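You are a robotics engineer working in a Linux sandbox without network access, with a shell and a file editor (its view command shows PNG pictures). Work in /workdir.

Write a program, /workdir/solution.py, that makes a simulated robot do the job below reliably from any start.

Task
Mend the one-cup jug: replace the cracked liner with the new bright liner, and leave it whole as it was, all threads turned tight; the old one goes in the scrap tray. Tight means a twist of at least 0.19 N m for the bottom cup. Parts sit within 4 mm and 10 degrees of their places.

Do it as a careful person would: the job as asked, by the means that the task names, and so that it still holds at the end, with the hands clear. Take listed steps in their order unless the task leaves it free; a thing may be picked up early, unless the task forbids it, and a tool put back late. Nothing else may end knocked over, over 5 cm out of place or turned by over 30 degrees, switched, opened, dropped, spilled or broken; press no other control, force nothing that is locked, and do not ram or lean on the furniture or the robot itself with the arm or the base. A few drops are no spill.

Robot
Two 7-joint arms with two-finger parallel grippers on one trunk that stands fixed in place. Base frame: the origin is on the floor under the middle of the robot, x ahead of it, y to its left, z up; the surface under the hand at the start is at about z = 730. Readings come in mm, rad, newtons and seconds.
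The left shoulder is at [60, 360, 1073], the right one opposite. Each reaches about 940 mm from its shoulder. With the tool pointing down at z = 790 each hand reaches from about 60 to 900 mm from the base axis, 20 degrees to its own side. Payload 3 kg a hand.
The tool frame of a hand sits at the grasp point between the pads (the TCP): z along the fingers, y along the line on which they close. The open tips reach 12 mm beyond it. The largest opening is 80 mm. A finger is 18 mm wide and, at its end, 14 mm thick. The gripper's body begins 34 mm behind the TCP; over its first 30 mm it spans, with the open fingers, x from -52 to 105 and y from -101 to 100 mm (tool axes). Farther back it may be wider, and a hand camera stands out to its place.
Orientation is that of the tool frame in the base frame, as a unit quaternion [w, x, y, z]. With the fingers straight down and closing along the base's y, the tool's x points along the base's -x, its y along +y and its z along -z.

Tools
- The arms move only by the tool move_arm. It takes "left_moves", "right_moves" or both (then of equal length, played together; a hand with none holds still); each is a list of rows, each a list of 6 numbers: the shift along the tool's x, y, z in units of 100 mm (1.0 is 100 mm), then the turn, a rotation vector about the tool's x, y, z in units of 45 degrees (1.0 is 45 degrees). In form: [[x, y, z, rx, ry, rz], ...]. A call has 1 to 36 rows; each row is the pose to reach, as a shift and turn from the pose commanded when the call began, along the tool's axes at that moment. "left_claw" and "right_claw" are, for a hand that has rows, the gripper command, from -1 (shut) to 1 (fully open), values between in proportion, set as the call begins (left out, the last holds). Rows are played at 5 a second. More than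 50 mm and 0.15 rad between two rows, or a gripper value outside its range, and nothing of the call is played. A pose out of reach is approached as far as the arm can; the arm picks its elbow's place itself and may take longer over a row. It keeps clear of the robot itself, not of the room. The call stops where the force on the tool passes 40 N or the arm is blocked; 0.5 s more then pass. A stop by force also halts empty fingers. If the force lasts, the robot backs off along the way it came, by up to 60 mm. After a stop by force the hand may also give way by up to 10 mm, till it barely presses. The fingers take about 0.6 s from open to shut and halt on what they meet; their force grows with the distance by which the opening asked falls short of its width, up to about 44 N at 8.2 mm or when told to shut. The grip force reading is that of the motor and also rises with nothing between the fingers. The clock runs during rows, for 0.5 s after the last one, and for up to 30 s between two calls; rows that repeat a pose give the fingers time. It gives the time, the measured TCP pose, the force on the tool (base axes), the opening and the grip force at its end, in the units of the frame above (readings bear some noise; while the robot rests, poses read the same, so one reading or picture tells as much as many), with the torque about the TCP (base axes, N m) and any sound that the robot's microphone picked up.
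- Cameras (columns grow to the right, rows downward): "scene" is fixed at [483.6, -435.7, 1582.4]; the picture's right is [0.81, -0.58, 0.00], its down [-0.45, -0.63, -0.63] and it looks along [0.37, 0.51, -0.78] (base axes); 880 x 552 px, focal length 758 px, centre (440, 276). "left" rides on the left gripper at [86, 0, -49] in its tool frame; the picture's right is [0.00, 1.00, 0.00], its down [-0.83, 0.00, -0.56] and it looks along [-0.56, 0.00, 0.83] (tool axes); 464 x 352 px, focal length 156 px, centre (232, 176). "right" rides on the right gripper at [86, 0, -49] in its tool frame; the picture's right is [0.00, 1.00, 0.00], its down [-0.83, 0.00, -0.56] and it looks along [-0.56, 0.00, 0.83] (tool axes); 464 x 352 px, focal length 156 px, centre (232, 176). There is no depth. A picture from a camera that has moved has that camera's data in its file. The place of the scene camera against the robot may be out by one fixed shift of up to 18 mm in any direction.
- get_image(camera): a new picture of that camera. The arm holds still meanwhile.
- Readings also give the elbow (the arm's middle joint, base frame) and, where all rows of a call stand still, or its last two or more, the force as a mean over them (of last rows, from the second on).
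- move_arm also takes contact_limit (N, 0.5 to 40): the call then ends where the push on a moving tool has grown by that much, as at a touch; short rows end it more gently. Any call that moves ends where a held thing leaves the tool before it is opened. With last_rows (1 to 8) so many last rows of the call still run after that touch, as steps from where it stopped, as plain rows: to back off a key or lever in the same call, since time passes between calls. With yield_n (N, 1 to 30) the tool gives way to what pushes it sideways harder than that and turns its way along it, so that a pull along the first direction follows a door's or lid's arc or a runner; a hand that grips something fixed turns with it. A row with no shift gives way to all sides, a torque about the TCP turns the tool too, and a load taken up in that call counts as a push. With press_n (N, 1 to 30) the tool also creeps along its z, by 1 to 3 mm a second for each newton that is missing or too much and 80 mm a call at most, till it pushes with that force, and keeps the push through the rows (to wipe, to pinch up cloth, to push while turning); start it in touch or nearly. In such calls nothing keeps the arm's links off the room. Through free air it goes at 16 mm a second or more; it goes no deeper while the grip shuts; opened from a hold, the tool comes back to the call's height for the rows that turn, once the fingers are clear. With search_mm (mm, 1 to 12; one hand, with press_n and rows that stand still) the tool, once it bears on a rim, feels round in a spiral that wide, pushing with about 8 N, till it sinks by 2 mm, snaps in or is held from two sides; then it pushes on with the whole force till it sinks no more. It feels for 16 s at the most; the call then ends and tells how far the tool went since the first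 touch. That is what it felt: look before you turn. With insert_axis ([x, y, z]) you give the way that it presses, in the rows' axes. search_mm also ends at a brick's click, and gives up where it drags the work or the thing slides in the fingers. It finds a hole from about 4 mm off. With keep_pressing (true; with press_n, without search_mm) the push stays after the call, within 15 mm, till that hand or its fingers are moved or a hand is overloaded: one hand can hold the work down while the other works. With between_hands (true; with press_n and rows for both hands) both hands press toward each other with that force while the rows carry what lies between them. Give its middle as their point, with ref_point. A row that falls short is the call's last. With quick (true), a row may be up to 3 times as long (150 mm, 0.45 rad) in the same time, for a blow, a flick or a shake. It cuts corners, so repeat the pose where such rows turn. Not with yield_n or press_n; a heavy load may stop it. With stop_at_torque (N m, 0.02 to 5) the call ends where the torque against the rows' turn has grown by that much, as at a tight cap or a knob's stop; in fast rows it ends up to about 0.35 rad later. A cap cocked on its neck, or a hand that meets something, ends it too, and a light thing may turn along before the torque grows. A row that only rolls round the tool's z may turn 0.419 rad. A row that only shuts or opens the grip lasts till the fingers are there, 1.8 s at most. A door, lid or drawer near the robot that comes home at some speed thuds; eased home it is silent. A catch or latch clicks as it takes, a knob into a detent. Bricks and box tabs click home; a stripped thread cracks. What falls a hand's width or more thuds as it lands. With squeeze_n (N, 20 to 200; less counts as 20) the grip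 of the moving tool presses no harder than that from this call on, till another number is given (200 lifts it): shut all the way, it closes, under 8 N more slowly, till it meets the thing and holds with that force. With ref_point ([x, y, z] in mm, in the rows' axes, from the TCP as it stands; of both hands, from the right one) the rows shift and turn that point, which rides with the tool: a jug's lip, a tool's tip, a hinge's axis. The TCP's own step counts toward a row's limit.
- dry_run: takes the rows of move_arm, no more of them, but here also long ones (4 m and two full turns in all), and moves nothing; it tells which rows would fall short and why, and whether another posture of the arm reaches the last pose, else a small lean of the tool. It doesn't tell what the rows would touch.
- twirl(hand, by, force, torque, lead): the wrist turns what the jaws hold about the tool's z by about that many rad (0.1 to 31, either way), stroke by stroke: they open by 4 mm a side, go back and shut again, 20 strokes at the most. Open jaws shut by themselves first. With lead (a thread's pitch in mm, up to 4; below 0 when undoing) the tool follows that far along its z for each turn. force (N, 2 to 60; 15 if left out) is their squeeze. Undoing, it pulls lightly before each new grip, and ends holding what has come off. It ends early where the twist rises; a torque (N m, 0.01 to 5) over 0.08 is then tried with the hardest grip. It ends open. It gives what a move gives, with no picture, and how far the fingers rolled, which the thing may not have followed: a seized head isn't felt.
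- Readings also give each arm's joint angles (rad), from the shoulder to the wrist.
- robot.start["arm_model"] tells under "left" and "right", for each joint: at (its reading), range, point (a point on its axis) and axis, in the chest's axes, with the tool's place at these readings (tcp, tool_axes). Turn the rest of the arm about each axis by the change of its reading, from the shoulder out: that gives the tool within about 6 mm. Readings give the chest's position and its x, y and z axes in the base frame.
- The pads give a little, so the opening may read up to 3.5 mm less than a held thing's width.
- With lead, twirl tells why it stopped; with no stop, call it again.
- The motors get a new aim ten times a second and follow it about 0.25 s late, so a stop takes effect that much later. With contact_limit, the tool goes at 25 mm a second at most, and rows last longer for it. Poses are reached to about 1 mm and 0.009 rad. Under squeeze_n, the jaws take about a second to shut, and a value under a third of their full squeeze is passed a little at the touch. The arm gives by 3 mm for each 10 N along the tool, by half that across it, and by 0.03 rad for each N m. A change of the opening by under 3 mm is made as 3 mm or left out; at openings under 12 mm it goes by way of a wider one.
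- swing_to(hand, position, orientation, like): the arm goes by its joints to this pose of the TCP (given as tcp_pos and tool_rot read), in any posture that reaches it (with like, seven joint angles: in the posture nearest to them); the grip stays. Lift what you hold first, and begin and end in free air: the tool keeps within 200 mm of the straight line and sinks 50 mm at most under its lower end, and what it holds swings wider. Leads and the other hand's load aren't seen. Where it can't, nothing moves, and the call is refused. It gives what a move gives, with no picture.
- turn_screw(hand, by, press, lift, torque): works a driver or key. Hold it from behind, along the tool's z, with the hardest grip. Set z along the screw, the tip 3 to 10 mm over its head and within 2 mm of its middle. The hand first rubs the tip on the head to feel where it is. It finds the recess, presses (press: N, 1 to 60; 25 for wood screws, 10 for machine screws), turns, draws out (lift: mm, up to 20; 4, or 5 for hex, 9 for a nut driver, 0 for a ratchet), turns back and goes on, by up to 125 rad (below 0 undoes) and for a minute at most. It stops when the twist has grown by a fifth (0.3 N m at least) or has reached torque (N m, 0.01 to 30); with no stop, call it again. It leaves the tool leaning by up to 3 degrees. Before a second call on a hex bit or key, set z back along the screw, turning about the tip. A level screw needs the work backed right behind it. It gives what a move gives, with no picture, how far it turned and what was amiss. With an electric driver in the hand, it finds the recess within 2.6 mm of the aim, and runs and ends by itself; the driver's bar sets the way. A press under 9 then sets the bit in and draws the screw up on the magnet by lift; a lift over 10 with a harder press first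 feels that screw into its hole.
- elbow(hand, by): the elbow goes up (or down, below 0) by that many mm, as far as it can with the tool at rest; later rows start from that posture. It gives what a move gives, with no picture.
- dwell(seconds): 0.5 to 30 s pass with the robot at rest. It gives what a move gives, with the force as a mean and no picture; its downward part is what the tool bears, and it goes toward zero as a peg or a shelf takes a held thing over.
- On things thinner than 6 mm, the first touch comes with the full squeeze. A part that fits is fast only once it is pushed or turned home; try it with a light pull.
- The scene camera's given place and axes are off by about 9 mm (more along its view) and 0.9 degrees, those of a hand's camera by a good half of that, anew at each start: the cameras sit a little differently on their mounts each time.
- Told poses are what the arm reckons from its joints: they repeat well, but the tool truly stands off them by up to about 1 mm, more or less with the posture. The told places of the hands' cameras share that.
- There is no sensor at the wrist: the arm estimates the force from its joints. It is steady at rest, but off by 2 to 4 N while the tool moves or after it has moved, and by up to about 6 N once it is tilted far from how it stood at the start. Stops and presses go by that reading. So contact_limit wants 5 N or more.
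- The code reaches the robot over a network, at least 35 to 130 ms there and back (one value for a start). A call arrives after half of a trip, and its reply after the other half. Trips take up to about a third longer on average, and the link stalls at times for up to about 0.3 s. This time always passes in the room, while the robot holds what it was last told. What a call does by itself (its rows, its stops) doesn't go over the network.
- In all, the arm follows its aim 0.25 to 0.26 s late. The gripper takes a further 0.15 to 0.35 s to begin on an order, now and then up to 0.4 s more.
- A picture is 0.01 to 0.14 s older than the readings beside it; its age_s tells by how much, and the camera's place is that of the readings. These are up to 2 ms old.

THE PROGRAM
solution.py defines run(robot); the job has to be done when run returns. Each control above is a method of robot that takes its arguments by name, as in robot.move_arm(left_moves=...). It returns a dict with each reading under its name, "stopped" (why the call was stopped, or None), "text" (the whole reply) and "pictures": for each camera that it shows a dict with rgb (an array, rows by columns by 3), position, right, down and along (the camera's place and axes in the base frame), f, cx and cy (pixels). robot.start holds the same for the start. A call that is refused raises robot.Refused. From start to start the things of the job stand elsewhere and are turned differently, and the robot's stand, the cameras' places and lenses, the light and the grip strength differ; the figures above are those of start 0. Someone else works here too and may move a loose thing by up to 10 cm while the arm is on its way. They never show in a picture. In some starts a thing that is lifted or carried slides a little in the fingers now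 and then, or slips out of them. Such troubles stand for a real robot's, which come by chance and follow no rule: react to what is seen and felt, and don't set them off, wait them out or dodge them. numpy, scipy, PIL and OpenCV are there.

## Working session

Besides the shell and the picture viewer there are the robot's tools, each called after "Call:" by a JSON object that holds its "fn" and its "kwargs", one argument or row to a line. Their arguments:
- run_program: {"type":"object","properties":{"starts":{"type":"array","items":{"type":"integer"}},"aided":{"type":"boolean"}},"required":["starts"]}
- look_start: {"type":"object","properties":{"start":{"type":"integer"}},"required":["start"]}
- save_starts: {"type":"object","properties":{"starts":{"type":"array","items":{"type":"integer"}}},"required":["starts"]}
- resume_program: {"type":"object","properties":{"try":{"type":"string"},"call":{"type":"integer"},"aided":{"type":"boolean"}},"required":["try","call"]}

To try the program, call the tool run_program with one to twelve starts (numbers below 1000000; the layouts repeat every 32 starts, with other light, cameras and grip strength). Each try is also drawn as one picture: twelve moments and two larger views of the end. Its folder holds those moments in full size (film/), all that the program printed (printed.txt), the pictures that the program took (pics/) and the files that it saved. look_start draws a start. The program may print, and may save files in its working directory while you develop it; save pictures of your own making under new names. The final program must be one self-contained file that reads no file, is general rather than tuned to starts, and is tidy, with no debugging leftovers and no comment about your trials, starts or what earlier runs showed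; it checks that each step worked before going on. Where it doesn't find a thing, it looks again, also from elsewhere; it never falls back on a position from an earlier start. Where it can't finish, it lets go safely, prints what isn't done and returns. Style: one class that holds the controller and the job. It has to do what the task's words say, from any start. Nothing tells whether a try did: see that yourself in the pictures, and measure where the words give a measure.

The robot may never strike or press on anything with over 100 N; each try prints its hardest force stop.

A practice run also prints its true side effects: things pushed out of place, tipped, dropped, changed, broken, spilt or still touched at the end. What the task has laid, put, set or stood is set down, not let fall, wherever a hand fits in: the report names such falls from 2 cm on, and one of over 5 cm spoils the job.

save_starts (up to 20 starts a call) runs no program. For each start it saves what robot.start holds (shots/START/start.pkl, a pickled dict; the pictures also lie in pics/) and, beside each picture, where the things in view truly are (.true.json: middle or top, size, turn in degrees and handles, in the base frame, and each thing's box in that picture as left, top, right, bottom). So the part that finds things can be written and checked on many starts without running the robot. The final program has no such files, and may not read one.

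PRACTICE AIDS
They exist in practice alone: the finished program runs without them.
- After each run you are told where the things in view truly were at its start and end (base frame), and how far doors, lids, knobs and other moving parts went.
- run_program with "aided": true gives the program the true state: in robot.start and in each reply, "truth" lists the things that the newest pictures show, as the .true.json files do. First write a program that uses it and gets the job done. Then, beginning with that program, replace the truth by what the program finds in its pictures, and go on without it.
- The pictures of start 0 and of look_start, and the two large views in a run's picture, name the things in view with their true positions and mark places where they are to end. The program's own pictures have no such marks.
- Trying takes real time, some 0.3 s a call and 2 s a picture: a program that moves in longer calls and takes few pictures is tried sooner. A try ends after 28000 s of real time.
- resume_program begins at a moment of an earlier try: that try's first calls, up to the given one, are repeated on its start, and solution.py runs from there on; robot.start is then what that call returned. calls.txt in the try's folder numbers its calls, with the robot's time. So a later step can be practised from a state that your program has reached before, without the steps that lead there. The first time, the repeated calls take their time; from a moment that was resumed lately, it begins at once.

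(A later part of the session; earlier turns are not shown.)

Call:
{"fn": "run_program", "kwargs": {
  "starts": [2,3,5,6,7,8,9,10,11,12,13,14],
  "aided": true
}}

```text
start 2: the program ran to its end; ended at 374 s after 239 calls; force stops 0; side effects: none; picture: runs/025_start2/film.png
truly, at the start (base frame, mm): one-cup jug middle [758.0, 60.0, 802.0], turned -90.0 degrees; bright liner middle [659.0, 64.0, 799.0], turned -125.0 degrees; bottom cup middle [758.0, 80.0, 885.0], turned -90.0 degrees; scrap top [683.0, -136.0, 734.0], turned -125.0 degrees; scrap tray middle [683.0, -136.0, 747.0], turned -125.0 degrees
truly, at the end (base frame, mm): one-cup jug middle [760.0, 60.0, 802.0], turned -85.0 degrees; bottom cup middle [759.0, 81.0, 885.0], turned 27.0 degrees; cracked liner middle [677.0, -129.0, 758.0], turned -35.0 degrees; scrap top [683.0, -136.0, 734.0], turned -125.0 degrees; leaflet middle [1017.0, 30.0, 973.0], turned -90.0 degrees; scrap tray middle [683.0, -136.0, 747.0], turned -125.0 degrees
'one-cup jug', [767.0, 62.0, 802.0], 1, True)
[0.456, 0.813, -0.112, 1.236, 0.096, 1.1, 1.735] [-0.3, -0.1, -0.7] [0.04, -0.07, -0.08]
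stroke 53.9 [757.3, 80.4, 924.7] w 50.6 g 25.7  ('bottom cup', [757.0, 80.0, 891.0], 0, True) ('one-cup jug', [767.0, 62.0, 802.0], 0, True)
[0.442, 0.803, -0.091, 1.244, 0.079, 1.1, 1.742] [0.0, -0.6, 0.9] [0.21, -0.14, -0.16]
stroke 65.1 [758.3, 80.6, 926.5] w 50.8 g 26.0  ('bottom cup', [758.0, 81.0, 894.0], 1, True) ('one-cup jug', [767.0, 62.0, 802.0], 0, True)
[0.456, 0.806, -0.112, 1.232, 0.091, 1.112, 1.74] [-1.0, 0.3, -0.2] [-0.15, 0.0, -0.13]
off 65.1 [758.3, 80.6, 926.5] w 50.8 g 26.0  ('bottom cup', [758.0, 81.0, 894.0], 1, True)
set bottom cup dz 0.6 [2. 0.] 764.0 0
set pressure pad dz 0.5 [1. 0.] 738.0 0
set tip cap dz 0.6 [-1.  1.] 736.0 0
tray moved [0. 0.]
set cracked liner dz 0.6 [-6.  7.] 758.0 90
tray moved [0. 0.]
liner moved [98. 16.] [0. 0.]
in 222.3 [758.0, 79.6, 925.6] w 60.5 g 0.0  ('bright liner', [757.0, 80.0, 823.0], 0, True) ('centring ring', [757.0, 80.0, 868.0], 0, True)
centred 231.8 [757.9, 80.3, 925.7] w 59.6 g 0.0  ('bright liner', [758.0, 80.0, 823.0], 0, True) ('centring ring', [757.0, 80.0, 868.0], 0, True)
centred 243.8 [758.4, 80.6, 924.4] w 59.6 g 0.0  ('bright liner', [757.0, 80.0, 823.0], 0, True) ('centring ring', [758.0, 80.0, 868.0], 0, True)
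set tip cap dz 0.3 [0. 0.] 890.0 0
set pressure pad dz -0.8 [0. 0.] 892.0 0
cup on 318.1 [758.1, 80.0, 924.8] w 50.8 g 26.5  the row's line, as far along as the tool got ('bottom cup', [758.0, 80.0, 892.0], 0, True) ('centring ring', [757.0, 80.0, 868.0], 0, True)
stroke 326.4 [758.0, 80.8, 923.1] w 51.0 g 19.8  ('bottom cup', [760.0, 80.0, 890.0], 0, True) ('one-cup jug', [750.0, 62.0, 802.0], 0, True)
[-0.7, -0.2, 4.0] [0.21, -0.03, -0.07] 72.0
stroke 340.2 [757.9, 79.8, 921.2] w 50.6 g 17.6  ('bottom cup', [758.0, 80.0, 888.0], 1, True) ('one-cup jug', [749.0, 62.0, 802.0], 1, True)
[0.7, 0.1, 0.8] [-0.05, 0.03, -0.13] 153.0
stroke 353.4 [757.6, 80.9, 918.5] w 51.3 g 18.1  ('bottom cup', [759.0, 81.0, 886.0], 0, True) ('one-cup jug', [749.0, 63.0, 802.0], 0, True)
[0.9, -1.1, 0.1] [0.1, -0.06, -0.08] 232.0
stroke 364.6 [757.5, 79.9, 917.6] w 50.6 g 19.5 d; the commanded pose is now the measured one ('bottom cup', [759.0, 79.0, 885.0], 0, True) ('one-cup jug', [751.0, 60.0, 802.0], 0, True)
[-1.1, -0.2, 0.3] [-0.08, -0.08, -0.12] 112.0
end 374.1 [758.2, 79.8, 977.2] w 65.8 g 0.1  ('bottom cup', [759.0, 81.0, 885.0], 0, True)
112.0 -85.0

start 3: the program ran to its end; ended at 379 s after 238 calls; force stops 0; side effects: none; picture: runs/025_start3/film.png
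truly, at the start (base frame, mm): one-cup jug middle [758.0, 60.0, 802.0], turned -90.0 degrees; bright liner middle [582.0, 145.0, 799.0], turned 23.0 degrees; bottom cup middle [758.0, 80.0, 885.0], turned -90.0 degrees; scrap top [826.0, -202.0, 734.0], turned -71.0 degrees; scrap tray middle [826.0, -202.0, 747.0], turned -71.0 degrees; pump bellows middle [708.0, 525.0, 744.0], turned -90.0 degrees
truly, at the end (base frame, mm): one-cup jug middle [761.0, 59.0, 802.0], turned -84.0 degrees; bottom cup middle [759.0, 80.0, 885.0], turned 28.0 degrees; cracked liner middle [817.0, -197.0, 758.0], turned 18.0 degrees; scrap top [826.0, -202.0, 734.0], turned -71.0 degrees; leaflet middle [1020.0, 18.0, 973.0], turned -92.0 degrees; scrap tray middle [826.0, -202.0, 747.0], turned -71.0 degrees
 ('one-cup jug', [767.0, 62.0, 802.0], 0, True)
[0.489, 0.812, -0.161, 1.243, 0.131, 1.098, 1.716] [-1.1, -0.3, 1.1] [0.25, -0.1, -0.05]
stroke 52.3 [757.8, 80.2, 923.5] w 50.8 g 31.8  ('bottom cup', [758.0, 81.0, 891.0], 0, True) ('one-cup jug', [767.0, 62.0, 802.0], 0, True)
[0.483, 0.805, -0.15, 1.251, 0.12, 1.089, 1.723] [-1.4, 0.2, 0.6] [-0.1, -0.03, -0.05]
stroke 63.3 [757.9, 79.9, 926.1] w 50.8 g 32.0  ('bottom cup', [758.0, 80.0, 894.0], 0, True) ('one-cup jug', [767.0, 62.0, 802.0], 0, True)
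[0.503, 0.805, -0.178, 1.248, 0.143, 1.094, 1.717] [-0.6, -0.8, 1.0] [0.28, 0.05, -0.12]
off 63.3 [757.9, 79.9, 926.1] w 50.8 g 32.0  ('bottom cup', [758.0, 80.0, 894.0], 0, True)
set bottom cup dz 0.0 [1. 1.] 764.0 0
set pressure pad dz 0.8 [0. 0.] 738.0 0
set tip cap dz 0.9 [1. 0.] 736.0 0
tray moved [0. 0.]
set cracked liner dz 45.7 [-9.  5.] 758.0 90
tray moved [0. 0.]
liner moved [175. -65.] [0. 0.]
in 221.3 [758.1, 80.6, 924.7] w 59.9 g 0.0  ('bright liner', [757.0, 80.0, 823.0], 0, True) ('centring ring', [758.0, 80.0, 868.0], 0, True)
centred 231.5 [758.4, 80.7, 925.2] w 59.8 g 0.1  ('bright liner', [758.0, 79.0, 823.0], 0, True) ('centring ring', [758.0, 80.0, 868.0], 0, True)
centred 244.0 [757.6, 79.8, 925.1] w 59.9 g 0.0  ('bright liner', [758.0, 78.0, 823.0], 0, True) ('centring ring', [758.0, 79.0, 868.0], 0, True)
set tip cap dz -1.5 [0. 0.] 890.0 0
set pressure pad dz -0.4 [0. 0.] 892.0 0
cup on 322.1 [758.4, 79.7, 924.0] w 50.8 g 32.1  the row's line, as far along as the tool got ('bottom cup', [758.0, 80.0, 892.0], 0, True) ('centring ring', [758.0, 79.0, 868.0], 0, True)
stroke 331.2 [758.4, 80.3, 923.0] w 51.1 g 19.8  ('bottom cup', [761.0, 80.0, 890.0], 1, True) ('one-cup jug', [753.0, 61.0, 802.0], 1, True)
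[-1.9, 0.6, 4.7] [0.12, 0.0, 0.09] 65.0
stroke 344.8 [758.1, 80.2, 920.1] w 50.6 g 18.5  ('bottom cup', [758.0, 80.0, 888.0], 1, True) ('one-cup jug', [749.0, 62.0, 802.0], 1, True)
[-1.5, -0.5, 0.8] [0.07, -0.12, 0.08] 152.0
stroke 358.9 [758.3, 80.0, 917.5] w 51.1 g 18.2  ('bottom cup', [758.0, 80.0, 886.0], 0, True) ('one-cup jug', [749.0, 62.0, 802.0], 0, True)
[0.3, -1.7, 1.2] [0.2, -0.09, -0.14] 232.0
stroke 369.9 [759.0, 80.1, 916.1] w 50.6 g 18.4 d; the commanded pose is now the measured one ('bottom cup', [759.0, 80.0, 885.0], 0, True) ('one-cup jug', [751.0, 61.0, 802.0], 0, True)
[-0.1, -1.9, -0.3] [0.34, 0.24, 0.01] 112.0
end 379.1 [757.2, 80.1, 977.2] w 65.5 g 0.2  ('bottom cup', [759.0, 80.0, 885.0], 0, True)
112.0 -84.0

start 5: the program ran to its end; ended at 376 s after 238 calls; force stops 0; side effects: none; picture: runs/025_start5/film.png
truly, at the start (base frame, mm): one-cup jug middle [708.0, 10.0, 802.0], turned -90.0 degrees; bright liner middle [728.0, 177.0, 799.0], turned -113.0 degrees; bottom cup middle [708.0, 30.0, 885.0], turned -90.0 degrees; scrap top [793.0, -203.0, 734.0], turned -84.0 degrees; scrap tray middle [793.0, -203.0, 747.0], turned -84.0 degrees
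truly, at the end (base frame, mm): one-cup jug middle [709.0, 10.0, 802.0], turned -89.0 degrees; bottom cup middle [709.0, 31.0, 885.0], turned 23.0 degrees; cracked liner middle [785.0, -200.0, 758.0], turned 7.0 degrees; scrap top [793.0, -203.0, 734.0], turned -84.0 degrees; leaflet middle [974.0, -14.0, 973.0], turned -88.0 degrees; scrap tray middle [793.0, -203.0, 747.0], turned -84.0 degrees
True) ('one-cup jug', [717.0, 12.0, 802.0], 1, True)
[0.583, 0.717, -0.15, 1.407, 0.12, 1.03, 1.808] [0.6, -0.3, 1.5] [0.06, 0.23, 0.17]
stroke 53.9 [708.2, 30.6, 924.2] w 50.7 g 27.5  ('bottom cup', [708.0, 31.0, 892.0], 1, True) ('one-cup jug', [717.0, 12.0, 802.0], 1, True)
[0.578, 0.714, -0.145, 1.403, 0.115, 1.035, 1.808] [0.1, -0.4, 0.0] [0.18, 0.3, 0.03]
stroke 65.0 [707.6, 29.9, 926.7] w 50.7 g 27.3  ('bottom cup', [708.0, 31.0, 895.0], 0, True) ('one-cup jug', [717.0, 11.0, 802.0], 0, True)
[0.581, 0.709, -0.147, 1.41, 0.11, 1.031, 1.813] [-1.4, -0.5, -1.0] [0.14, 0.08, 0.08]
off 65.0 [707.6, 29.9, 926.7] w 50.7 g 27.3  ('bottom cup', [708.0, 31.0, 895.0], 0, True)
set bottom cup dz -0.4 [1. 0.] 764.0 0
set pressure pad dz 0.2 [-1.  0.] 738.0 0
set tip cap dz 0.2 [0. 0.] 736.0 0
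tray moved [0. 0.]
set cracked liner dz 48.2 [-8.  3.] 758.0 90
tray moved [0. 0.]
liner moved [ -22. -147.] [0. 0.]
in 218.0 [708.5, 30.2, 926.1] w 60.1 g 0.0  ('bright liner', [707.0, 30.0, 823.0], 0, True) ('centring ring', [707.0, 30.0, 868.0], 0, True)
centred 228.6 [707.3, 30.0, 925.5] w 60.1 g 0.1  ('bright liner', [707.0, 31.0, 823.0], 0, True) ('centring ring', [707.0, 30.0, 868.0], 0, True)
centred 240.8 [707.5, 30.3, 925.2] w 60.1 g 0.1  ('bright liner', [708.0, 29.0, 823.0], 0, True) ('centring ring', [708.0, 30.0, 868.0], 0, True)
set tip cap dz -1.3 [0. 0.] 890.0 0
set pressure pad dz 0.1 [0. 0.] 892.0 0
cup on 315.1 [707.8, 29.7, 925.4] w 50.7 g 29.2  the row's line, as far along as the tool got ('bottom cup', [708.0, 30.0, 892.0], 1, True) ('centring ring', [708.0, 30.0, 868.0], 1, True)
stroke 324.5 [708.0, 29.8, 924.5] w 51.1 g 18.7  ('bottom cup', [711.0, 29.0, 890.0], 1, True) ('one-cup jug', [707.0, 10.0, 802.0], 1, True)
[-2.0, 1.3, 4.8] [0.24, -0.14, 0.06] 51.0
stroke 339.9 [708.4, 30.0, 920.9] w 50.7 g 17.4  ('bottom cup', [708.0, 30.0, 888.0], 0, True) ('one-cup jug', [699.0, 12.0, 802.0], 0, True)
[0.0, -0.7, 0.3] [-0.05, 0.11, 0.09] 152.0
stroke 354.7 [708.2, 29.9, 919.8] w 51.1 g 18.1  ('bottom cup', [708.0, 30.0, 886.0], 0, True) ('one-cup jug', [699.0, 12.0, 802.0], 0, True)
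[0.9, 0.4, 0.5] [-0.01, 0.04, -0.04] 232.0
stroke 366.0 [708.1, 30.5, 918.3] w 50.7 g 19.1 d; the commanded pose is now the measured one ('bottom cup', [709.0, 30.0, 885.0], 0, True) ('one-cup jug', [700.0, 12.0, 802.0], 0, True)
[-0.9, 0.7, -0.6] [0.02, 0.4, 0.14] 112.0
end 375.4 [707.8, 29.6, 977.2] w 65.9 g 0.0  ('bottom cup', [709.0, 31.0, 885.0], 0, True)
112.0 -89.0

start 6: the program ran to its end; ended at 315 s after 211 calls; force stops 0; side effects: none; picture: runs/025_start6/film.png
truly, at the start (base frame, mm): one-cup jug middle [758.0, 160.0, 802.0], turned -90.0 degrees; bright liner middle [751.0, 320.0, 799.0], turned 67.0 degrees; bottom cup middle [758.0, 180.0, 885.0], turned -90.0 degrees; scrap top [780.0, -55.0, 734.0], turned -115.0 degrees; scrap tray middle [780.0, -55.0, 747.0], turned -115.0 degrees
truly, at the end (base frame, mm): one-cup jug middle [767.0, 162.0, 802.0], turned -65.0 degrees; bright liner middle [759.0, 180.0, 823.0], turned 67.0 degrees; centring ring middle [759.0, 180.0, 868.0], turned -63.0 degrees; tip cap middle [759.0, 180.0, 890.0], turned -65.0 degrees; pressure pad middle [475.0, -11.0, 738.0], turned 102.0 degrees; cracked liner middle [781.0, -54.0, 757.0], turned -25.0 degrees; scrap top [780.0, -55.0, 734.0], turned -115.0 degrees; scrap tray middle [780.0, -55.0, 747.0], turned -115.0 degrees
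stroke 32.0 [758.9, 180.4, 919.1] w 51.0 g 31.7  ('bottom cup', [759.0, 181.0, 887.0], 1, True) ('one-cup jug', [767.0, 163.0, 802.0], 1, True)
[0.394, 0.705, -0.187, 1.44, 0.143, 1.014, 1.569] [-0.4, -1.4, -0.4] [-0.12, -0.08, 0.1]
stroke 43.1 [758.5, 180.0, 921.6] w 50.5 g 32.3  ('bottom cup', [759.0, 182.0, 889.0], 1, True) ('one-cup jug', [767.0, 163.0, 802.0], 1, True)
[0.407, 0.705, -0.202, 1.435, 0.152, 1.025, 1.569] [-1.1, -1.8, -0.5] [0.24, 0.06, -0.06]
stroke 54.3 [758.6, 180.6, 924.0] w 50.5 g 32.3  ('bottom cup', [759.0, 182.0, 892.0], 1, True) ('one-cup jug', [767.0, 163.0, 802.0], 1, True)
[0.393, 0.698, -0.185, 1.436, 0.14, 1.023, 1.578] [-0.5, -1.5, -1.9] [-0.06, -0.1, 0.05]
stroke 66.0 [758.1, 180.4, 925.5] w 50.8 g 31.5  ('bottom cup', [758.0, 182.0, 893.0], 1, True) ('one-cup jug', [767.0, 163.0, 802.0], 0, True)
[0.407, 0.696, -0.201, 1.438, 0.147, 1.025, 1.574] [-0.7, -1.2, -1.1] [0.08, -0.02, -0.04]
off 66.0 [758.1, 180.4, 925.5] w 50.8 g 31.5  ('bottom cup', [758.0, 182.0, 894.0], 1, True)
SLID [-1.7  0.7  1.2] 74.4 [540.4, 360.1, 999.7] w 50.8 g 31.9  ('bottom cup', [542.0, 361.0, 967.0], 1, True)
set bottom cup dz 0.2 [2. 0.] 764.0 0
set pressure pad dz 0.8 [0. 0.] 738.0 0
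set tip cap dz 0.8 [0. 0.] 736.0 0
LOST 163.2 [758.0, 181.0, 966.9] w 0.0 g 25.1 l; the commanded pose is now the measured one ('cracked liner', [758.0, 182.0, 823.0], 0, True)
   then 167.1 [758.2, 181.2, 1027.0] w 70.2 g 0.1  ('cracked liner', [758.0, 182.0, 823.0], 0, True)
tray moved [0. 0.]
set cracked liner dz 0.5 [1. 1.] 757.0 90
tray moved [0. 0.]
liner moved [   6. -139.] [0. 0.]
in 241.2 [758.0, 180.6, 925.1] w 59.9 g 0.0  ('bright liner', [758.0, 180.0, 823.0], 0, True) ('centring ring', [758.0, 180.0, 868.0], 0, True)
centred 251.6 [757.9, 179.8, 924.9] w 60.2 g 0.0  ('bright liner', [758.0, 181.0, 823.0], 0, True) ('centring ring', [758.0, 181.0, 868.0], 0, True)
centred 264.2 [757.9, 179.9, 925.5] w 60.2 g 0.1  ('bright liner', [759.0, 180.0, 823.0], 0, True) ('centring ring', [759.0, 180.0, 868.0], 0, True)
set tip cap dz -1.4 [0. 0.] 890.0 0
LOST 305.8 [605.7, 138.2, 939.6] w 30.5 g 0.0 l; the commanded pose is now the measured one ('pressure pad', [501.0, 63.0, 751.0], 50, True)
   then 309.8 [606.1, 138.8, 999.5] w 61.6 g 0.2  ('pressure pad', [475.0, -11.0, 738.0], 180, True)
TILTED 314.6 [475.7, -10.4, 781.4] w 55.6 g 0.1  ('pressure pad', [475.0, -11.0, 738.0], 180, True)
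GAVE UP

start 7: the program ran to its end; ended at 373 s after 239 calls; force stops 0; side effects: none; picture: runs/025_start7/film.png
truly, at the start (base frame, mm): one-cup jug middle [758.0, 10.0, 802.0], turned -90.0 degrees; bright liner middle [788.0, 198.0, 799.0], turned -34.0 degrees; bottom cup middle [758.0, 30.0, 885.0], turned -90.0 degrees; scrap top [804.0, -252.0, 734.0], turned -120.0 degrees; pump bellows middle [708.0, 475.0, 744.0], turned -90.0 degrees; pump spring middle [783.0, 470.0, 743.0], turned -90.0 degrees; leaflet middle [1009.0, -8.0, 973.0], turned -90.0 degrees
truly, at the end (base frame, mm): one-cup jug middle [759.0, 9.0, 802.0], turned -88.0 degrees; bottom cup middle [758.0, 30.0, 886.0], turned 40.0 degrees; cracked liner middle [808.0, -250.0, 758.0], turned -30.0 degrees; scrap top [804.0, -252.0, 734.0], turned -120.0 degrees; leaflet middle [1009.0, -8.0, 973.0], turned -90.0 degrees; scrap tray middle [804.0, -252.0, 747.0], turned -120.0 degrees
 jug', [767.0, 12.0, 802.0], 1, True)
[0.531, 0.906, -0.148, 1.073, 0.129, 1.171, 1.782] [-0.5, -0.2, -1.3] [0.14, -0.19, -0.06]
stroke 52.8 [757.4, 30.5, 924.2] w 50.8 g 20.8  ('bottom cup', [757.0, 32.0, 891.0], 1, True) ('one-cup jug', [767.0, 13.0, 802.0], 0, True)
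[0.51, 0.902, -0.113, 1.072, 0.098, 1.18, 1.801] [-0.5, -0.1, 3.1] [0.07, 0.14, -0.02]
stroke 63.7 [757.5, 29.9, 926.9] w 51.0 g 20.9  ('bottom cup', [757.0, 31.0, 894.0], 1, True) ('one-cup jug', [767.0, 12.0, 802.0], 0, True)
[0.515, 0.902, -0.122, 1.065, 0.106, 1.185, 1.798] [0.6, -0.3, -1.9] [-0.15, 0.0, 0.09]
off 63.7 [757.5, 29.9, 926.9] w 51.0 g 20.9  ('bottom cup', [758.0, 31.0, 894.0], 1, True)
set bottom cup dz 0.2 [2. 0.] 764.0 0
set pressure pad dz -0.2 [1. 1.] 738.0 0
set tip cap dz -0.3 [0. 0.] 736.0 0
tray moved [0. 0.]
set cracked liner dz -0.1 [4. 2.] 758.0 90
tray moved [0. 0.]
liner moved [ -31. -168.] [0. 0.]
in 219.1 [758.8, 30.2, 925.9] w 59.5 g 0.1  ('bright liner', [758.0, 31.0, 823.0], 0, True) ('centring ring', [757.0, 30.0, 868.0], 0, True)
centred 228.9 [757.9, 30.6, 924.6] w 60.0 g 0.0  ('bright liner', [759.0, 32.0, 823.0], 0, True) ('centring ring', [759.0, 31.0, 868.0], 0, True)
centred 241.4 [757.9, 29.6, 925.4] w 60.0 g 0.1  ('bright liner', [759.0, 31.0, 823.0], 0, True) ('centring ring', [758.0, 31.0, 868.0], 0, True)
set tip cap dz -1.3 [0. 0.] 890.0 0
set pressure pad dz -0.3 [ 0. -1.] 892.0 0
cup on 313.1 [758.6, 30.2, 938.7] w 51.0 g 20.9  the row's line, as far along as the tool got ('bottom cup', [758.0, 30.0, 907.0], 0, True) ('centring ring', [759.0, 31.0, 868.0], 0, True)
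stroke 321.6 [758.3, 29.8, 936.7] w 51.0 g 20.7  ('bottom cup', [759.0, 30.0, 905.0], 0, True) ('one-cup jug', [767.0, 13.0, 802.0], 0, True)
[0.4, -0.5, -0.3] [-0.07, 0.11, 0.01] 93.0
stroke 334.7 [757.6, 29.5, 934.7] w 50.0 g 21.4  ('bottom cup', [756.0, 30.0, 890.0], 1, True) ('one-cup jug', [748.0, 11.0, 802.0], 1, True)
[1.7, -1.5, 2.6] [0.06, -0.03, -0.01] 222.0
stroke 349.1 [758.2, 29.6, 932.6] w 50.0 g 21.5  ('bottom cup', [759.0, 29.0, 888.0], 0, True) ('one-cup jug', [749.0, 11.0, 802.0], 0, True)
[-0.6, -1.1, -0.1] [-0.07, -0.06, 0.0] -47.0
stroke 363.4 [758.2, 29.6, 930.1] w 50.5 g 21.3 d; the commanded pose is now the measured one ('bottom cup', [758.0, 30.0, 886.0], 0, True) ('one-cup jug', [752.0, 10.0, 802.0], 0, True)
[0.6, -0.3, 0.8] [-0.07, -0.04, 0.06] 120.0
end 372.7 [757.9, 29.6, 977.9] w 66.0 g 0.0  ('bottom cup', [758.0, 30.0, 886.0], 0, True)
128.0 -88.0

start 8: the program ran to its end; ended at 344 s after 226 calls; force stops 0; side effects: none; picture: runs/025_start8/film.png
truly, at the start (base frame, mm): one-cup jug middle [708.0, 60.0, 802.0], turned -90.0 degrees; bright liner middle [722.0, 255.0, 799.0], turned -106.0 degrees; bottom cup middle [708.0, 80.0, 885.0], turned -90.0 degrees; scrap top [774.0, -150.0, 734.0], turned -76.0 degrees; scrap tray middle [774.0, -150.0, 747.0], turned -76.0 degrees
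truly, at the end (base frame, mm): one-cup jug middle [716.0, 62.0, 802.0], turned -62.0 degrees; bottom cup middle [707.0, 80.0, 892.0], turned 34.0 degrees; cracked liner middle [766.0, -149.0, 758.0], turned 13.0 degrees; scrap top [774.0, -150.0, 734.0], turned -76.0 degrees; leaflet middle [967.0, 30.0, 973.0], turned -90.0 degrees; scrap tray middle [774.0, -150.0, 747.0], turned -76.0 degrees
stroke 31.7 [707.6, 79.7, 919.0] w 51.0 g 26.9  ('bottom cup', [708.0, 80.0, 887.0], 0, True) ('one-cup jug', [717.0, 62.0, 802.0], 0, True)
[0.569, 0.653, -0.201, 1.531, 0.147, 0.976, 1.724] [-1.3, -0.9, -0.4] [0.08, 0.2, -0.05]
stroke 43.0 [708.2, 80.5, 921.6] w 50.7 g 26.8  ('bottom cup', [708.0, 81.0, 889.0], 0, True) ('one-cup jug', [717.0, 63.0, 802.0], 0, True)
[0.565, 0.649, -0.197, 1.529, 0.143, 0.979, 1.724] [-1.0, 1.2, -1.6] [-0.12, -0.11, 0.03]
stroke 56.1 [708.3, 80.4, 924.5] w 50.7 g 26.5  ('bottom cup', [708.0, 81.0, 892.0], 1, True) ('one-cup jug', [717.0, 62.0, 802.0], 1, True)
[0.56, 0.649, -0.194, 1.52, 0.145, 0.995, 1.723] [-1.3, 1.0, -1.2] [0.0, 0.03, -0.05]
stroke 67.4 [707.9, 79.8, 927.0] w 50.7 g 25.7  ('bottom cup', [708.0, 81.0, 894.0], 0, True) ('one-cup jug', [717.0, 62.0, 802.0], 0, True)
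[0.564, 0.642, -0.194, 1.525, 0.136, 0.99, 1.726] [0.3, 0.5, -0.4] [-0.2, 0.1, 0.07]
off 67.4 [707.9, 79.8, 927.0] w 50.7 g 25.7  ('bottom cup', [708.0, 81.0, 894.0], 0, True)
set bottom cup dz 0.5 [1. 0.] 764.0 0
set pressure pad dz 0.1 [0. 1.] 738.0 0
set tip cap dz -0.3 [0. 1.] 736.0 0
tray moved [0. 0.]
set cracked liner dz 45.1 [-8.  1.] 758.0 90
tray moved [0. 0.]
liner moved [ -13. -176.] [0. 0.]
in 222.5 [707.8, 80.0, 925.6] w 59.8 g 0.1  ('bright liner', [708.0, 81.0, 823.0], 0, True) ('centring ring', [708.0, 80.0, 868.0], 0, True)
centred 232.7 [708.1, 80.3, 925.2] w 59.5 g 0.1  ('bright liner', [707.0, 81.0, 823.0], 0, True) ('centring ring', [707.0, 80.0, 868.0], 0, True)
centred 245.1 [707.5, 80.4, 924.5] w 60.3 g 0.0  ('bright liner', [707.0, 81.0, 823.0], 0, True) ('centring ring', [707.0, 81.0, 868.0], 0, True)
set tip cap dz -0.5 [0. 0.] 890.0 0
set pressure pad dz -0.5 [0. 0.] 892.0 0
cup on 317.7 [709.5, 80.3, 939.9] w 50.7 g 26.2  the row's line, as far along as the tool got ('bottom cup', [709.0, 80.0, 907.0], 1, True) ('centring ring', [707.0, 81.0, 868.0], 0, True)
stroke 326.0 [708.9, 80.3, 938.0] w 51.0 g 20.0  ('bottom cup', [709.0, 80.0, 905.0], 1, True) ('one-cup jug', [716.0, 62.0, 802.0], 0, True)
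[0.0, 1.9, -1.9] [-0.25, 0.07, 0.0] 94.0
stroke 334.8 [708.9, 79.1, 938.6] w 45.2 g 0.0 l; the commanded pose is now the measured one ('bottom cup', [708.0, 82.0, 892.0], 0, True) ('one-cup jug', [715.0, 62.0, 802.0], 0, True)
[0.6, 0.9, 2.7] [-0.15, 0.06, -0.03] 91.0
end 343.8 [707.6, 80.2, 977.2] w 65.8 g 0.2  ('bottom cup', [707.0, 80.0, 892.0], 0, True)
96.0 -62.0

start 9: the program ran to its end; ended at 393 s after 245 calls; force stops 0; side effects: none; picture: runs/025_start9/film.png
truly, at the start (base frame, mm): one-cup jug middle [758.0, 60.0, 802.0], turned -90.0 degrees; bright liner middle [829.0, 299.0, 799.0], turned -83.0 degrees; bottom cup middle [758.0, 80.0, 885.0], turned -90.0 degrees; scrap top [647.0, -170.0, 734.0], turned -121.0 degrees; scrap tray middle [647.0, -170.0, 747.0], turned -121.0 degrees
truly, at the end (base frame, mm): one-cup jug middle [760.0, 60.0, 802.0], turned -85.0 degrees; bottom cup middle [758.0, 81.0, 885.0], turned -173.0 degrees; cracked liner middle [641.0, -164.0, 758.0], turned -31.0 degrees; scrap top [647.0, -170.0, 734.0], turned -121.0 degrees; leaflet middle [1017.0, 30.0, 973.0], turned -90.0 degrees; scrap tray middle [647.0, -170.0, 747.0], turned -121.0 degrees
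'bottom cup', [758.0, 81.0, 891.0], 0, True) ('one-cup jug', [767.0, 62.0, 802.0], 0, True)
[0.51, 0.813, -0.19, 1.239, 0.154, 1.101, 1.714] [-1.9, 2.3, -0.5] [0.07, 0.06, 0.16]
stroke 65.5 [757.8, 79.5, 926.0] w 50.6 g 27.3  ('bottom cup', [758.0, 80.0, 893.0], 0, True) ('one-cup jug', [767.0, 61.0, 802.0], 0, True)
[0.501, 0.808, -0.175, 1.243, 0.143, 1.101, 1.712] [-1.7, -0.9, -0.5] [0.07, 0.06, -0.09]
off 65.5 [757.8, 79.5, 926.0] w 50.6 g 27.3  ('bottom cup', [758.0, 80.0, 893.0], 0, True)
set bottom cup dz 0.5 [1. 1.] 764.0 0
set pressure pad dz 0.4 [1. 0.] 738.0 0
set tip cap dz 0.1 [1. 0.] 736.0 0
tray moved [0. 0.]
set cracked liner dz 0.0 [-6.  6.] 758.0 90
tray moved [0. 0.]
liner moved [ -71. -219.] [0. 0.]
in 223.4 [758.6, 80.4, 924.9] w 59.6 g 0.0  ('bright liner', [758.0, 81.0, 823.0], 0, True) ('centring ring', [758.0, 80.0, 868.0], 0, True)
centred 233.7 [757.2, 79.3, 925.9] w 59.8 g 0.2  ('bright liner', [758.0, 79.0, 823.0], 0, True) ('centring ring', [758.0, 80.0, 868.0], 0, True)
centred 246.2 [757.9, 80.1, 924.7] w 60.1 g 0.1  ('bright liner', [757.0, 78.0, 823.0], 0, True) ('centring ring', [758.0, 79.0, 868.0], 0, True)
set tip cap dz -1.0 [0. 0.] 890.0 0
set pressure pad dz -0.7 [0. 0.] 892.0 0
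cup on 317.9 [758.4, 79.7, 938.5] w 50.8 g 27.9  the row's line, as far along as the tool got ('bottom cup', [758.0, 80.0, 906.0], 1, True) ('centring ring', [757.0, 79.0, 868.0], 0, True)
stroke 327.8 [757.5, 80.2, 937.0] w 50.8 g 21.9  ('bottom cup', [758.0, 80.0, 905.0], 0, True) ('one-cup jug', [766.0, 62.0, 802.0], 0, True)
[-1.0, 2.6, -0.2] [-0.22, -0.03, -0.11] 94.0
stroke 341.3 [758.7, 80.1, 934.5] w 49.9 g 21.0  ('bottom cup', [758.0, 80.0, 890.0], 1, True) ('one-cup jug', [749.0, 62.0, 802.0], 1, True)
[-0.5, 1.8, 1.3] [0.04, -0.09, -0.03] 222.0
stroke 354.9 [758.0, 79.9, 932.5] w 49.9 g 20.9  ('bottom cup', [760.0, 79.0, 888.0], 1, True) ('one-cup jug', [749.0, 61.0, 802.0], 1, True)
[-1.4, 2.3, 1.1] [0.07, -0.18, 0.2] -47.0
stroke 369.7 [757.7, 80.2, 930.0] w 50.2 g 16.9  ('bottom cup', [759.0, 80.0, 886.0], 0, True) ('one-cup jug', [749.0, 61.0, 802.0], 0, True)
[0.4, -0.8, 0.1] [0.0, 0.29, 0.1] 44.0
stroke 383.9 [758.7, 79.5, 928.5] w 50.6 g 22.3 d; the commanded pose is now the measured one ('bottom cup', [760.0, 80.0, 885.0], 1, True) ('one-cup jug', [751.0, 61.0, 802.0], 1, True)
[-0.6, 0.5, 1.3] [-0.02, 0.09, -0.12] 272.0
end 393.2 [757.9, 80.4, 977.8] w 66.2 g 0.1  ('bottom cup', [758.0, 81.0, 885.0], 0, True)
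-88.0 -85.0

start 10: the program crashed; ended at 85 s after 52 calls; force stops 0; side effects: none; picture: runs/025_start10/film.png
truly, at the start (base frame, mm): one-cup jug middle [708.0, 110.0, 802.0], turned -90.0 degrees; bright liner middle [725.0, 274.0, 799.0], turned -92.0 degrees; bottom cup middle [708.0, 130.0, 885.0], turned -90.0 degrees; scrap top [664.0, -108.0, 734.0], turned -108.0 degrees; scrap tray middle [664.0, -108.0, 747.0], turned -108.0 degrees; pump bellows middle [658.0, 575.0, 744.0], turned -90.0 degrees
truly, at the end (base frame, mm): one-cup jug middle [717.0, 111.0, 802.0], turned -62.0 degrees; bright liner middle [725.0, 274.0, 799.0], turned -92.0 degrees; centring ring middle [707.0, 130.0, 868.0], turned -62.0 degrees; pressure pad middle [707.0, 129.0, 892.0], turned -62.0 degrees; bottom cup middle [482.0, 60.0, 764.0], turned -130.0 degrees; cracked liner middle [707.0, 129.0, 823.0], turned -62.0 degrees; scrap top [664.0, -108.0, 734.0], turned -108.0 degrees; scrap tray middle [664.0, -108.0, 747.0], turned -108.0 degrees
stroke 31.3 [707.5, 130.8, 919.8] w 51.0 g 28.1  ('bottom cup', [708.0, 131.0, 887.0], 1, True) ('one-cup jug', [717.0, 112.0, 802.0], 1, True)
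[0.463, 0.592, -0.147, 1.625, 0.108, 0.942, 1.669] [-0.8, 1.0, -1.3] [-0.01, 0.28, 0.07]
stroke 42.3 [707.3, 130.5, 921.6] w 50.5 g 27.9  ('bottom cup', [707.0, 130.0, 889.0], 0, True) ('one-cup jug', [717.0, 112.0, 802.0], 0, True)
[0.457, 0.583, -0.14, 1.632, 0.103, 0.934, 1.674] [-1.7, 1.2, -0.1] [-0.2, -0.04, 0.1]
stroke 53.0 [707.5, 130.4, 923.5] w 50.8 g 26.5  ('bottom cup', [708.0, 131.0, 892.0], 1, True) ('one-cup jug', [717.0, 112.0, 802.0], 1, True)
[0.475, 0.583, -0.159, 1.63, 0.113, 0.939, 1.672] [-0.5, 2.9, 0.6] [-0.22, -0.04, 0.14]
stroke 64.2 [708.0, 129.9, 926.2] w 50.8 g 27.5  ('bottom cup', [708.0, 131.0, 894.0], 0, True) ('one-cup jug', [717.0, 112.0, 802.0], 0, True)
[0.461, 0.581, -0.145, 1.621, 0.105, 0.949, 1.674] [-2.8, -0.2, -1.2] [-0.06, -0.29, 0.02]
off 64.2 [708.0, 129.9, 926.2] w 50.8 g 27.5  ('bottom cup', [708.0, 130.0, 894.0], 0, True)
set bottom cup dz -0.2 [2. 0.] 764.0 0
Traceback (most recent call last):
  File "solution.py", line 91, in run
    try: job(s,robot)
         ~~~^^^^^^^^^
  File "solution.py", line 117, in job
    s.fetch('pressure pad',15,36.2,56,20,via(pad)); s.setdown('pressure pad',A([*pad,745]),56)
    ~~~~~~~^^^^^^^^^^^^^^^^^^^^^^^^^^^^^^^^^^^^^^^
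  File "solution.py", line 75, in fetch
    c=s.c(name); top=s.truth[name]['foot_top_z'][1]
  File "solution.py", line 56, in c
    def c(s,n): return np.array(s.truth[n]['centre'][:2],float)
                                ~~~~~~~^^^
KeyError: 'pressure pad'

start 11: the program ran to its end; ended at 409 s after 251 calls; force stops 0; side effects: none; picture: runs/025_start11/film.png
truly, at the start (base frame, mm): one-cup jug middle [708.0, 110.0, 802.0], turned -90.0 degrees; bright liner middle [665.0, 284.0, 799.0], turned -60.0 degrees; bottom cup middle [708.0, 130.0, 885.0], turned -90.0 degrees; scrap top [715.0, -97.0, 734.0], turned -96.0 degrees; scrap tray middle [715.0, -97.0, 747.0], turned -96.0 degrees
truly, at the end (base frame, mm): one-cup jug middle [711.0, 110.0, 802.0], turned -86.0 degrees; bottom cup middle [709.0, 130.0, 885.0], turned -170.0 degrees; cracked liner middle [706.0, -94.0, 758.0], turned -5.0 degrees; scrap top [715.0, -97.0, 734.0], turned -96.0 degrees; leaflet middle [969.0, 77.0, 973.0], turned -92.0 degrees; scrap tray middle [715.0, -97.0, 747.0], turned -96.0 degrees
.2  ('bottom cup', [708.0, 131.0, 894.0], 0, True) ('one-cup jug', [717.0, 112.0, 802.0], 1, True)
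[0.504, 0.585, -0.194, 1.623, 0.127, 0.948, 1.672] [1.2, 1.3, -0.1] [-0.23, 0.03, -0.04]
off 65.3 [708.0, 129.8, 926.9] w 50.7 g 27.2  ('bottom cup', [708.0, 131.0, 894.0], 0, True)
set bottom cup dz 0.7 [1. 0.] 764.0 0
set pressure pad dz -0.1 [0. 0.] 738.0 0
set tip cap dz 0.3 [ 1. -1.] 736.0 0
tray moved [0. 0.]
set cracked liner dz -0.7 [-9.  3.] 758.0 90
tray moved [0. 0.]
liner moved [  43. -155.] [0. 0.]
in 226.0 [708.2, 129.4, 925.0] w 59.7 g 0.0  ('bright liner', [708.0, 131.0, 823.0], 0, True) ('centring ring', [708.0, 130.0, 868.0], 0, True)
centred 236.7 [708.1, 129.9, 925.5] w 59.7 g 0.1  ('bright liner', [707.0, 131.0, 823.0], 0, True) ('centring ring', [708.0, 130.0, 868.0], 0, True)
centred 249.5 [708.3, 129.9, 924.8] w 60.0 g 0.1  ('bright liner', [707.0, 131.0, 823.0], 0, True) ('centring ring', [708.0, 131.0, 868.0], 0, True)
set tip cap dz 0.2 [ 0. -1.] 890.0 0
set pressure pad dz -0.1 [ 0. -1.] 892.0 0
cup on 320.8 [707.8, 130.0, 939.5] w 50.5 g 25.8  the row's line, as far along as the tool got ('bottom cup', [708.0, 130.0, 907.0], 0, True) ('centring ring', [707.0, 131.0, 868.0], 0, True)
stroke 329.1 [708.0, 130.7, 937.1] w 50.5 g 20.7  ('bottom cup', [708.0, 131.0, 904.0], 0, True) ('one-cup jug', [717.0, 111.0, 802.0], 0, True)
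[0.6, 0.6, 0.6] [-0.12, -0.01, 0.04] 98.0
stroke 345.3 [707.7, 129.5, 937.8] w 0.0 g 14.8  ('bottom cup', [709.0, 131.0, 892.0], 0, True) ('one-cup jug', [716.0, 112.0, 802.0], 0, True)
[-1.8, 0.7, 6.8] [-0.15, 0.21, -0.09] 59.0
stroke 359.9 [707.4, 129.1, 933.9] w 50.5 g 17.6  ('bottom cup', [706.0, 130.0, 890.0], 1, True) ('one-cup jug', [698.0, 112.0, 802.0], 1, True)
[1.0, 0.9, 1.1] [0.0, 0.02, 0.01] 187.0
stroke 375.6 [707.5, 129.5, 930.8] w 50.2 g 17.3  ('bottom cup', [707.0, 130.0, 888.0], 1, True) ('one-cup jug', [698.0, 111.0, 802.0], 1, True)
[0.7, 2.3, 0.0] [-0.14, -0.08, 0.06] 267.0
stroke 389.2 [708.3, 130.6, 929.1] w 50.5 g 19.0  ('bottom cup', [709.0, 130.0, 885.0], 0, True) ('one-cup jug', [699.0, 112.0, 802.0], 0, True)
[0.5, 2.1, 0.9] [-0.3, 0.16, 0.01] -11.0
stroke 399.4 [708.1, 129.8, 927.0] w 50.5 g 17.5 d; the commanded pose is now the measured one ('bottom cup', [709.0, 130.0, 885.0], 0, True) ('one-cup jug', [701.0, 111.0, 802.0], 0, True)
[0.0, 2.6, 0.6] [-0.22, -0.04, -0.02] 276.0
end 408.8 [707.8, 130.0, 976.9] w 66.1 g 0.0  ('bottom cup', [709.0, 130.0, 885.0], 0, True)
-84.0 -86.0

start 12: the program ran to its end; ended at 374 s after 238 calls; force stops 0; side effects: none; picture: runs/025_start12/film.png
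truly, at the start (base frame, mm): one-cup jug middle [758.0, 60.0, 802.0], turned -90.0 degrees; bright liner middle [861.0, -8.0, 799.0], turned 165.0 degrees; bottom cup middle [758.0, 80.0, 885.0], turned -90.0 degrees; scrap top [620.0, -156.0, 734.0], turned -72.0 degrees; scrap tray middle [620.0, -156.0, 747.0], turned -72.0 degrees; pump bellows middle [708.0, 525.0, 744.0], turned -90.0 degrees; pump spring middle [783.0, 520.0, 743.0], turned -90.0 degrees
truly, at the end (base frame, mm): one-cup jug middle [760.0, 59.0, 802.0], turned -88.0 degrees; bottom cup middle [759.0, 80.0, 885.0], turned 23.0 degrees; cracked liner middle [605.0, -159.0, 758.0], turned -162.0 degrees; scrap top [620.0, -156.0, 734.0], turned -72.0 degrees; leaflet middle [1017.0, 30.0, 973.0], turned -90.0 degrees; scrap tray middle [620.0, -156.0, 747.0], turned -72.0 degrees
 jug', [767.0, 62.0, 802.0], 0, True)
[0.517, 0.813, -0.199, 1.248, 0.159, 1.093, 1.705] [-0.2, -1.4, 0.6] [0.25, 0.15, -0.27]
stroke 54.5 [757.7, 79.9, 923.9] w 50.9 g 26.3  ('bottom cup', [758.0, 81.0, 892.0], 1, True) ('one-cup jug', [767.0, 62.0, 802.0], 1, True)
[0.503, 0.817, -0.178, 1.23, 0.141, 1.114, 1.717] [-2.8, -0.6, 0.4] [0.55, 0.21, -0.41]
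stroke 66.4 [758.3, 80.6, 925.7] w 50.9 g 25.9  ('bottom cup', [758.0, 82.0, 894.0], 0, True) ('one-cup jug', [767.0, 62.0, 802.0], 1, True)
[0.511, 0.806, -0.194, 1.246, 0.159, 1.096, 1.705] [-0.2, -2.3, 0.7] [0.24, -0.04, -0.2]
off 66.4 [758.3, 80.6, 925.7] w 50.9 g 25.9  ('bottom cup', [758.0, 82.0, 894.0], 0, True)
set bottom cup dz -0.3 [1. 0.] 764.0 0
set pressure pad dz 0.0 [-1.  1.] 738.0 0
set tip cap dz 1.1 [0. 0.] 736.0 0
tray moved [0. 0.]
set cracked liner dz -1.2 [-15.  -3.] 758.0 90
tray moved [0. 0.]
liner moved [-103.   88.] [0. 0.]
in 225.0 [757.7, 80.8, 925.3] w 60.0 g 0.0  ('bright liner', [759.0, 80.0, 823.0], 0, True) ('centring ring', [759.0, 80.0, 868.0], 0, True)
centred 235.3 [758.2, 80.6, 924.9] w 60.0 g 0.2  ('bright liner', [759.0, 79.0, 823.0], 0, True) ('centring ring', [759.0, 80.0, 868.0], 0, True)
centred 247.6 [757.7, 79.3, 925.6] w 59.7 g 0.0  ('bright liner', [759.0, 80.0, 823.0], 0, True) ('centring ring', [758.0, 79.0, 868.0], 0, True)
set tip cap dz -0.3 [0. 0.] 890.0 0
set pressure pad dz 9.6 [0. 0.] 892.0 0
cup on 318.0 [758.0, 79.5, 925.0] w 50.9 g 25.7  the row's line, as far along as the tool got ('bottom cup', [758.0, 80.0, 892.0], 0, True) ('centring ring', [759.0, 79.0, 868.0], 0, True)
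stroke 326.1 [757.5, 79.8, 923.7] w 50.9 g 21.7  ('bottom cup', [759.0, 80.0, 890.0], 0, True) ('one-cup jug', [751.0, 61.0, 802.0], 0, True)
[-0.8, -1.5, 3.1] [0.13, 0.05, -0.07] 67.0
stroke 340.2 [758.2, 79.3, 920.6] w 50.5 g 20.4  ('bottom cup', [759.0, 80.0, 888.0], 0, True) ('one-cup jug', [749.0, 61.0, 802.0], 0, True)
[2.0, -1.6, 1.1] [0.13, 0.14, -0.12] 152.0
stroke 353.8 [758.2, 79.7, 918.4] w 51.3 g 16.6  ('bottom cup', [758.0, 80.0, 886.0], 0, True) ('one-cup jug', [749.0, 62.0, 802.0], 0, True)
[1.7, -2.0, -0.2] [0.29, 0.02, -0.17] 233.0
stroke 364.7 [757.9, 79.6, 917.1] w 50.9 g 18.5 d; the commanded pose is now the measured one ('bottom cup', [759.0, 79.0, 885.0], 0, True) ('one-cup jug', [750.0, 61.0, 802.0], 0, True)
[-0.2, -3.2, 0.6] [0.49, 0.03, -0.22] 111.0
end 373.9 [758.7, 79.4, 977.1] w 66.1 g 0.1  ('bottom cup', [759.0, 80.0, 885.0], 0, True)
111.0 -88.0

start 13: the program ran to its end; ended at 422 s after 250 calls; force stops 0; side effects: none; picture: runs/025_start13/film.png
truly, at the start (base frame, mm): one-cup jug middle [808.0, 110.0, 802.0], turned -90.0 degrees; bright liner middle [769.0, 236.0, 799.0], turned 156.0 degrees; bottom cup middle [808.0, 130.0, 885.0], turned -90.0 degrees; scrap top [742.0, -104.0, 734.0], turned -59.0 degrees; scrap tray middle [742.0, -104.0, 747.0], turned -59.0 degrees
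truly, at the end (base frame, mm): one-cup jug middle [799.0, 112.0, 802.0], turned -118.0 degrees; bottom cup middle [809.0, 130.0, 890.0], turned 82.0 degrees; cracked liner middle [744.0, -103.0, 758.0], turned 31.0 degrees; scrap top [742.0, -104.0, 734.0], turned -59.0 degrees; leaflet middle [1062.0, 85.0, 973.0], turned -89.0 degrees; scrap tray middle [742.0, -104.0, 747.0], turned -59.0 degrees
[-0.06, 0.21, -0.15]
off 68.2 [807.3, 129.8, 925.7] w 50.9 g 28.4  ('bottom cup', [807.0, 129.0, 892.0], 1, True)
set bottom cup dz 0.7 [1. 0.] 764.0 0
set pressure pad dz -0.6 [0. 0.] 738.0 0
set tip cap dz 166.5 [0. 1.] 736.0 0
tray moved [0. 0.]
set cracked liner dz -2.2 [2. 1.] 758.0 90
tray moved [0. 0.]
liner moved [  39. -106.] [0. 0.]
in 225.0 [808.8, 129.4, 924.9] w 60.2 g 0.1  ('bright liner', [806.0, 128.0, 823.0], 0, True) ('centring ring', [807.0, 129.0, 868.0], 0, True)
centred 235.3 [807.8, 130.3, 925.8] w 59.8 g 0.0  ('bright liner', [806.0, 130.0, 823.0], 0, True) ('centring ring', [806.0, 129.0, 868.0], 0, True)
centred 248.2 [807.7, 129.9, 925.3] w 59.8 g 0.1  ('bright liner', [807.0, 129.0, 823.0], 0, True) ('centring ring', [807.0, 129.0, 868.0], 0, True)
set tip cap dz -0.1 [0. 0.] 890.0 0
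set pressure pad dz -0.3 [ 0. -1.] 892.0 0
SLID [-0.5 -0.1  8.3] 314.5 [540.2, 360.0, 989.7] w 50.6 g 28.8  ('bottom cup', [540.0, 360.0, 948.0], 1, True)
SLID [ 1.8 -0.5  1. ] 320.3 [809.0, 130.5, 987.7] w 50.6 g 28.7  ('bottom cup', [807.0, 131.0, 945.0], 2, True)
cup on 322.9 [808.5, 129.5, 948.4] w 50.6 g 28.8  the row's line, as far along as the tool got ('bottom cup', [807.0, 129.0, 906.0], 1, True) ('centring ring', [807.0, 130.0, 868.0], 0, True)
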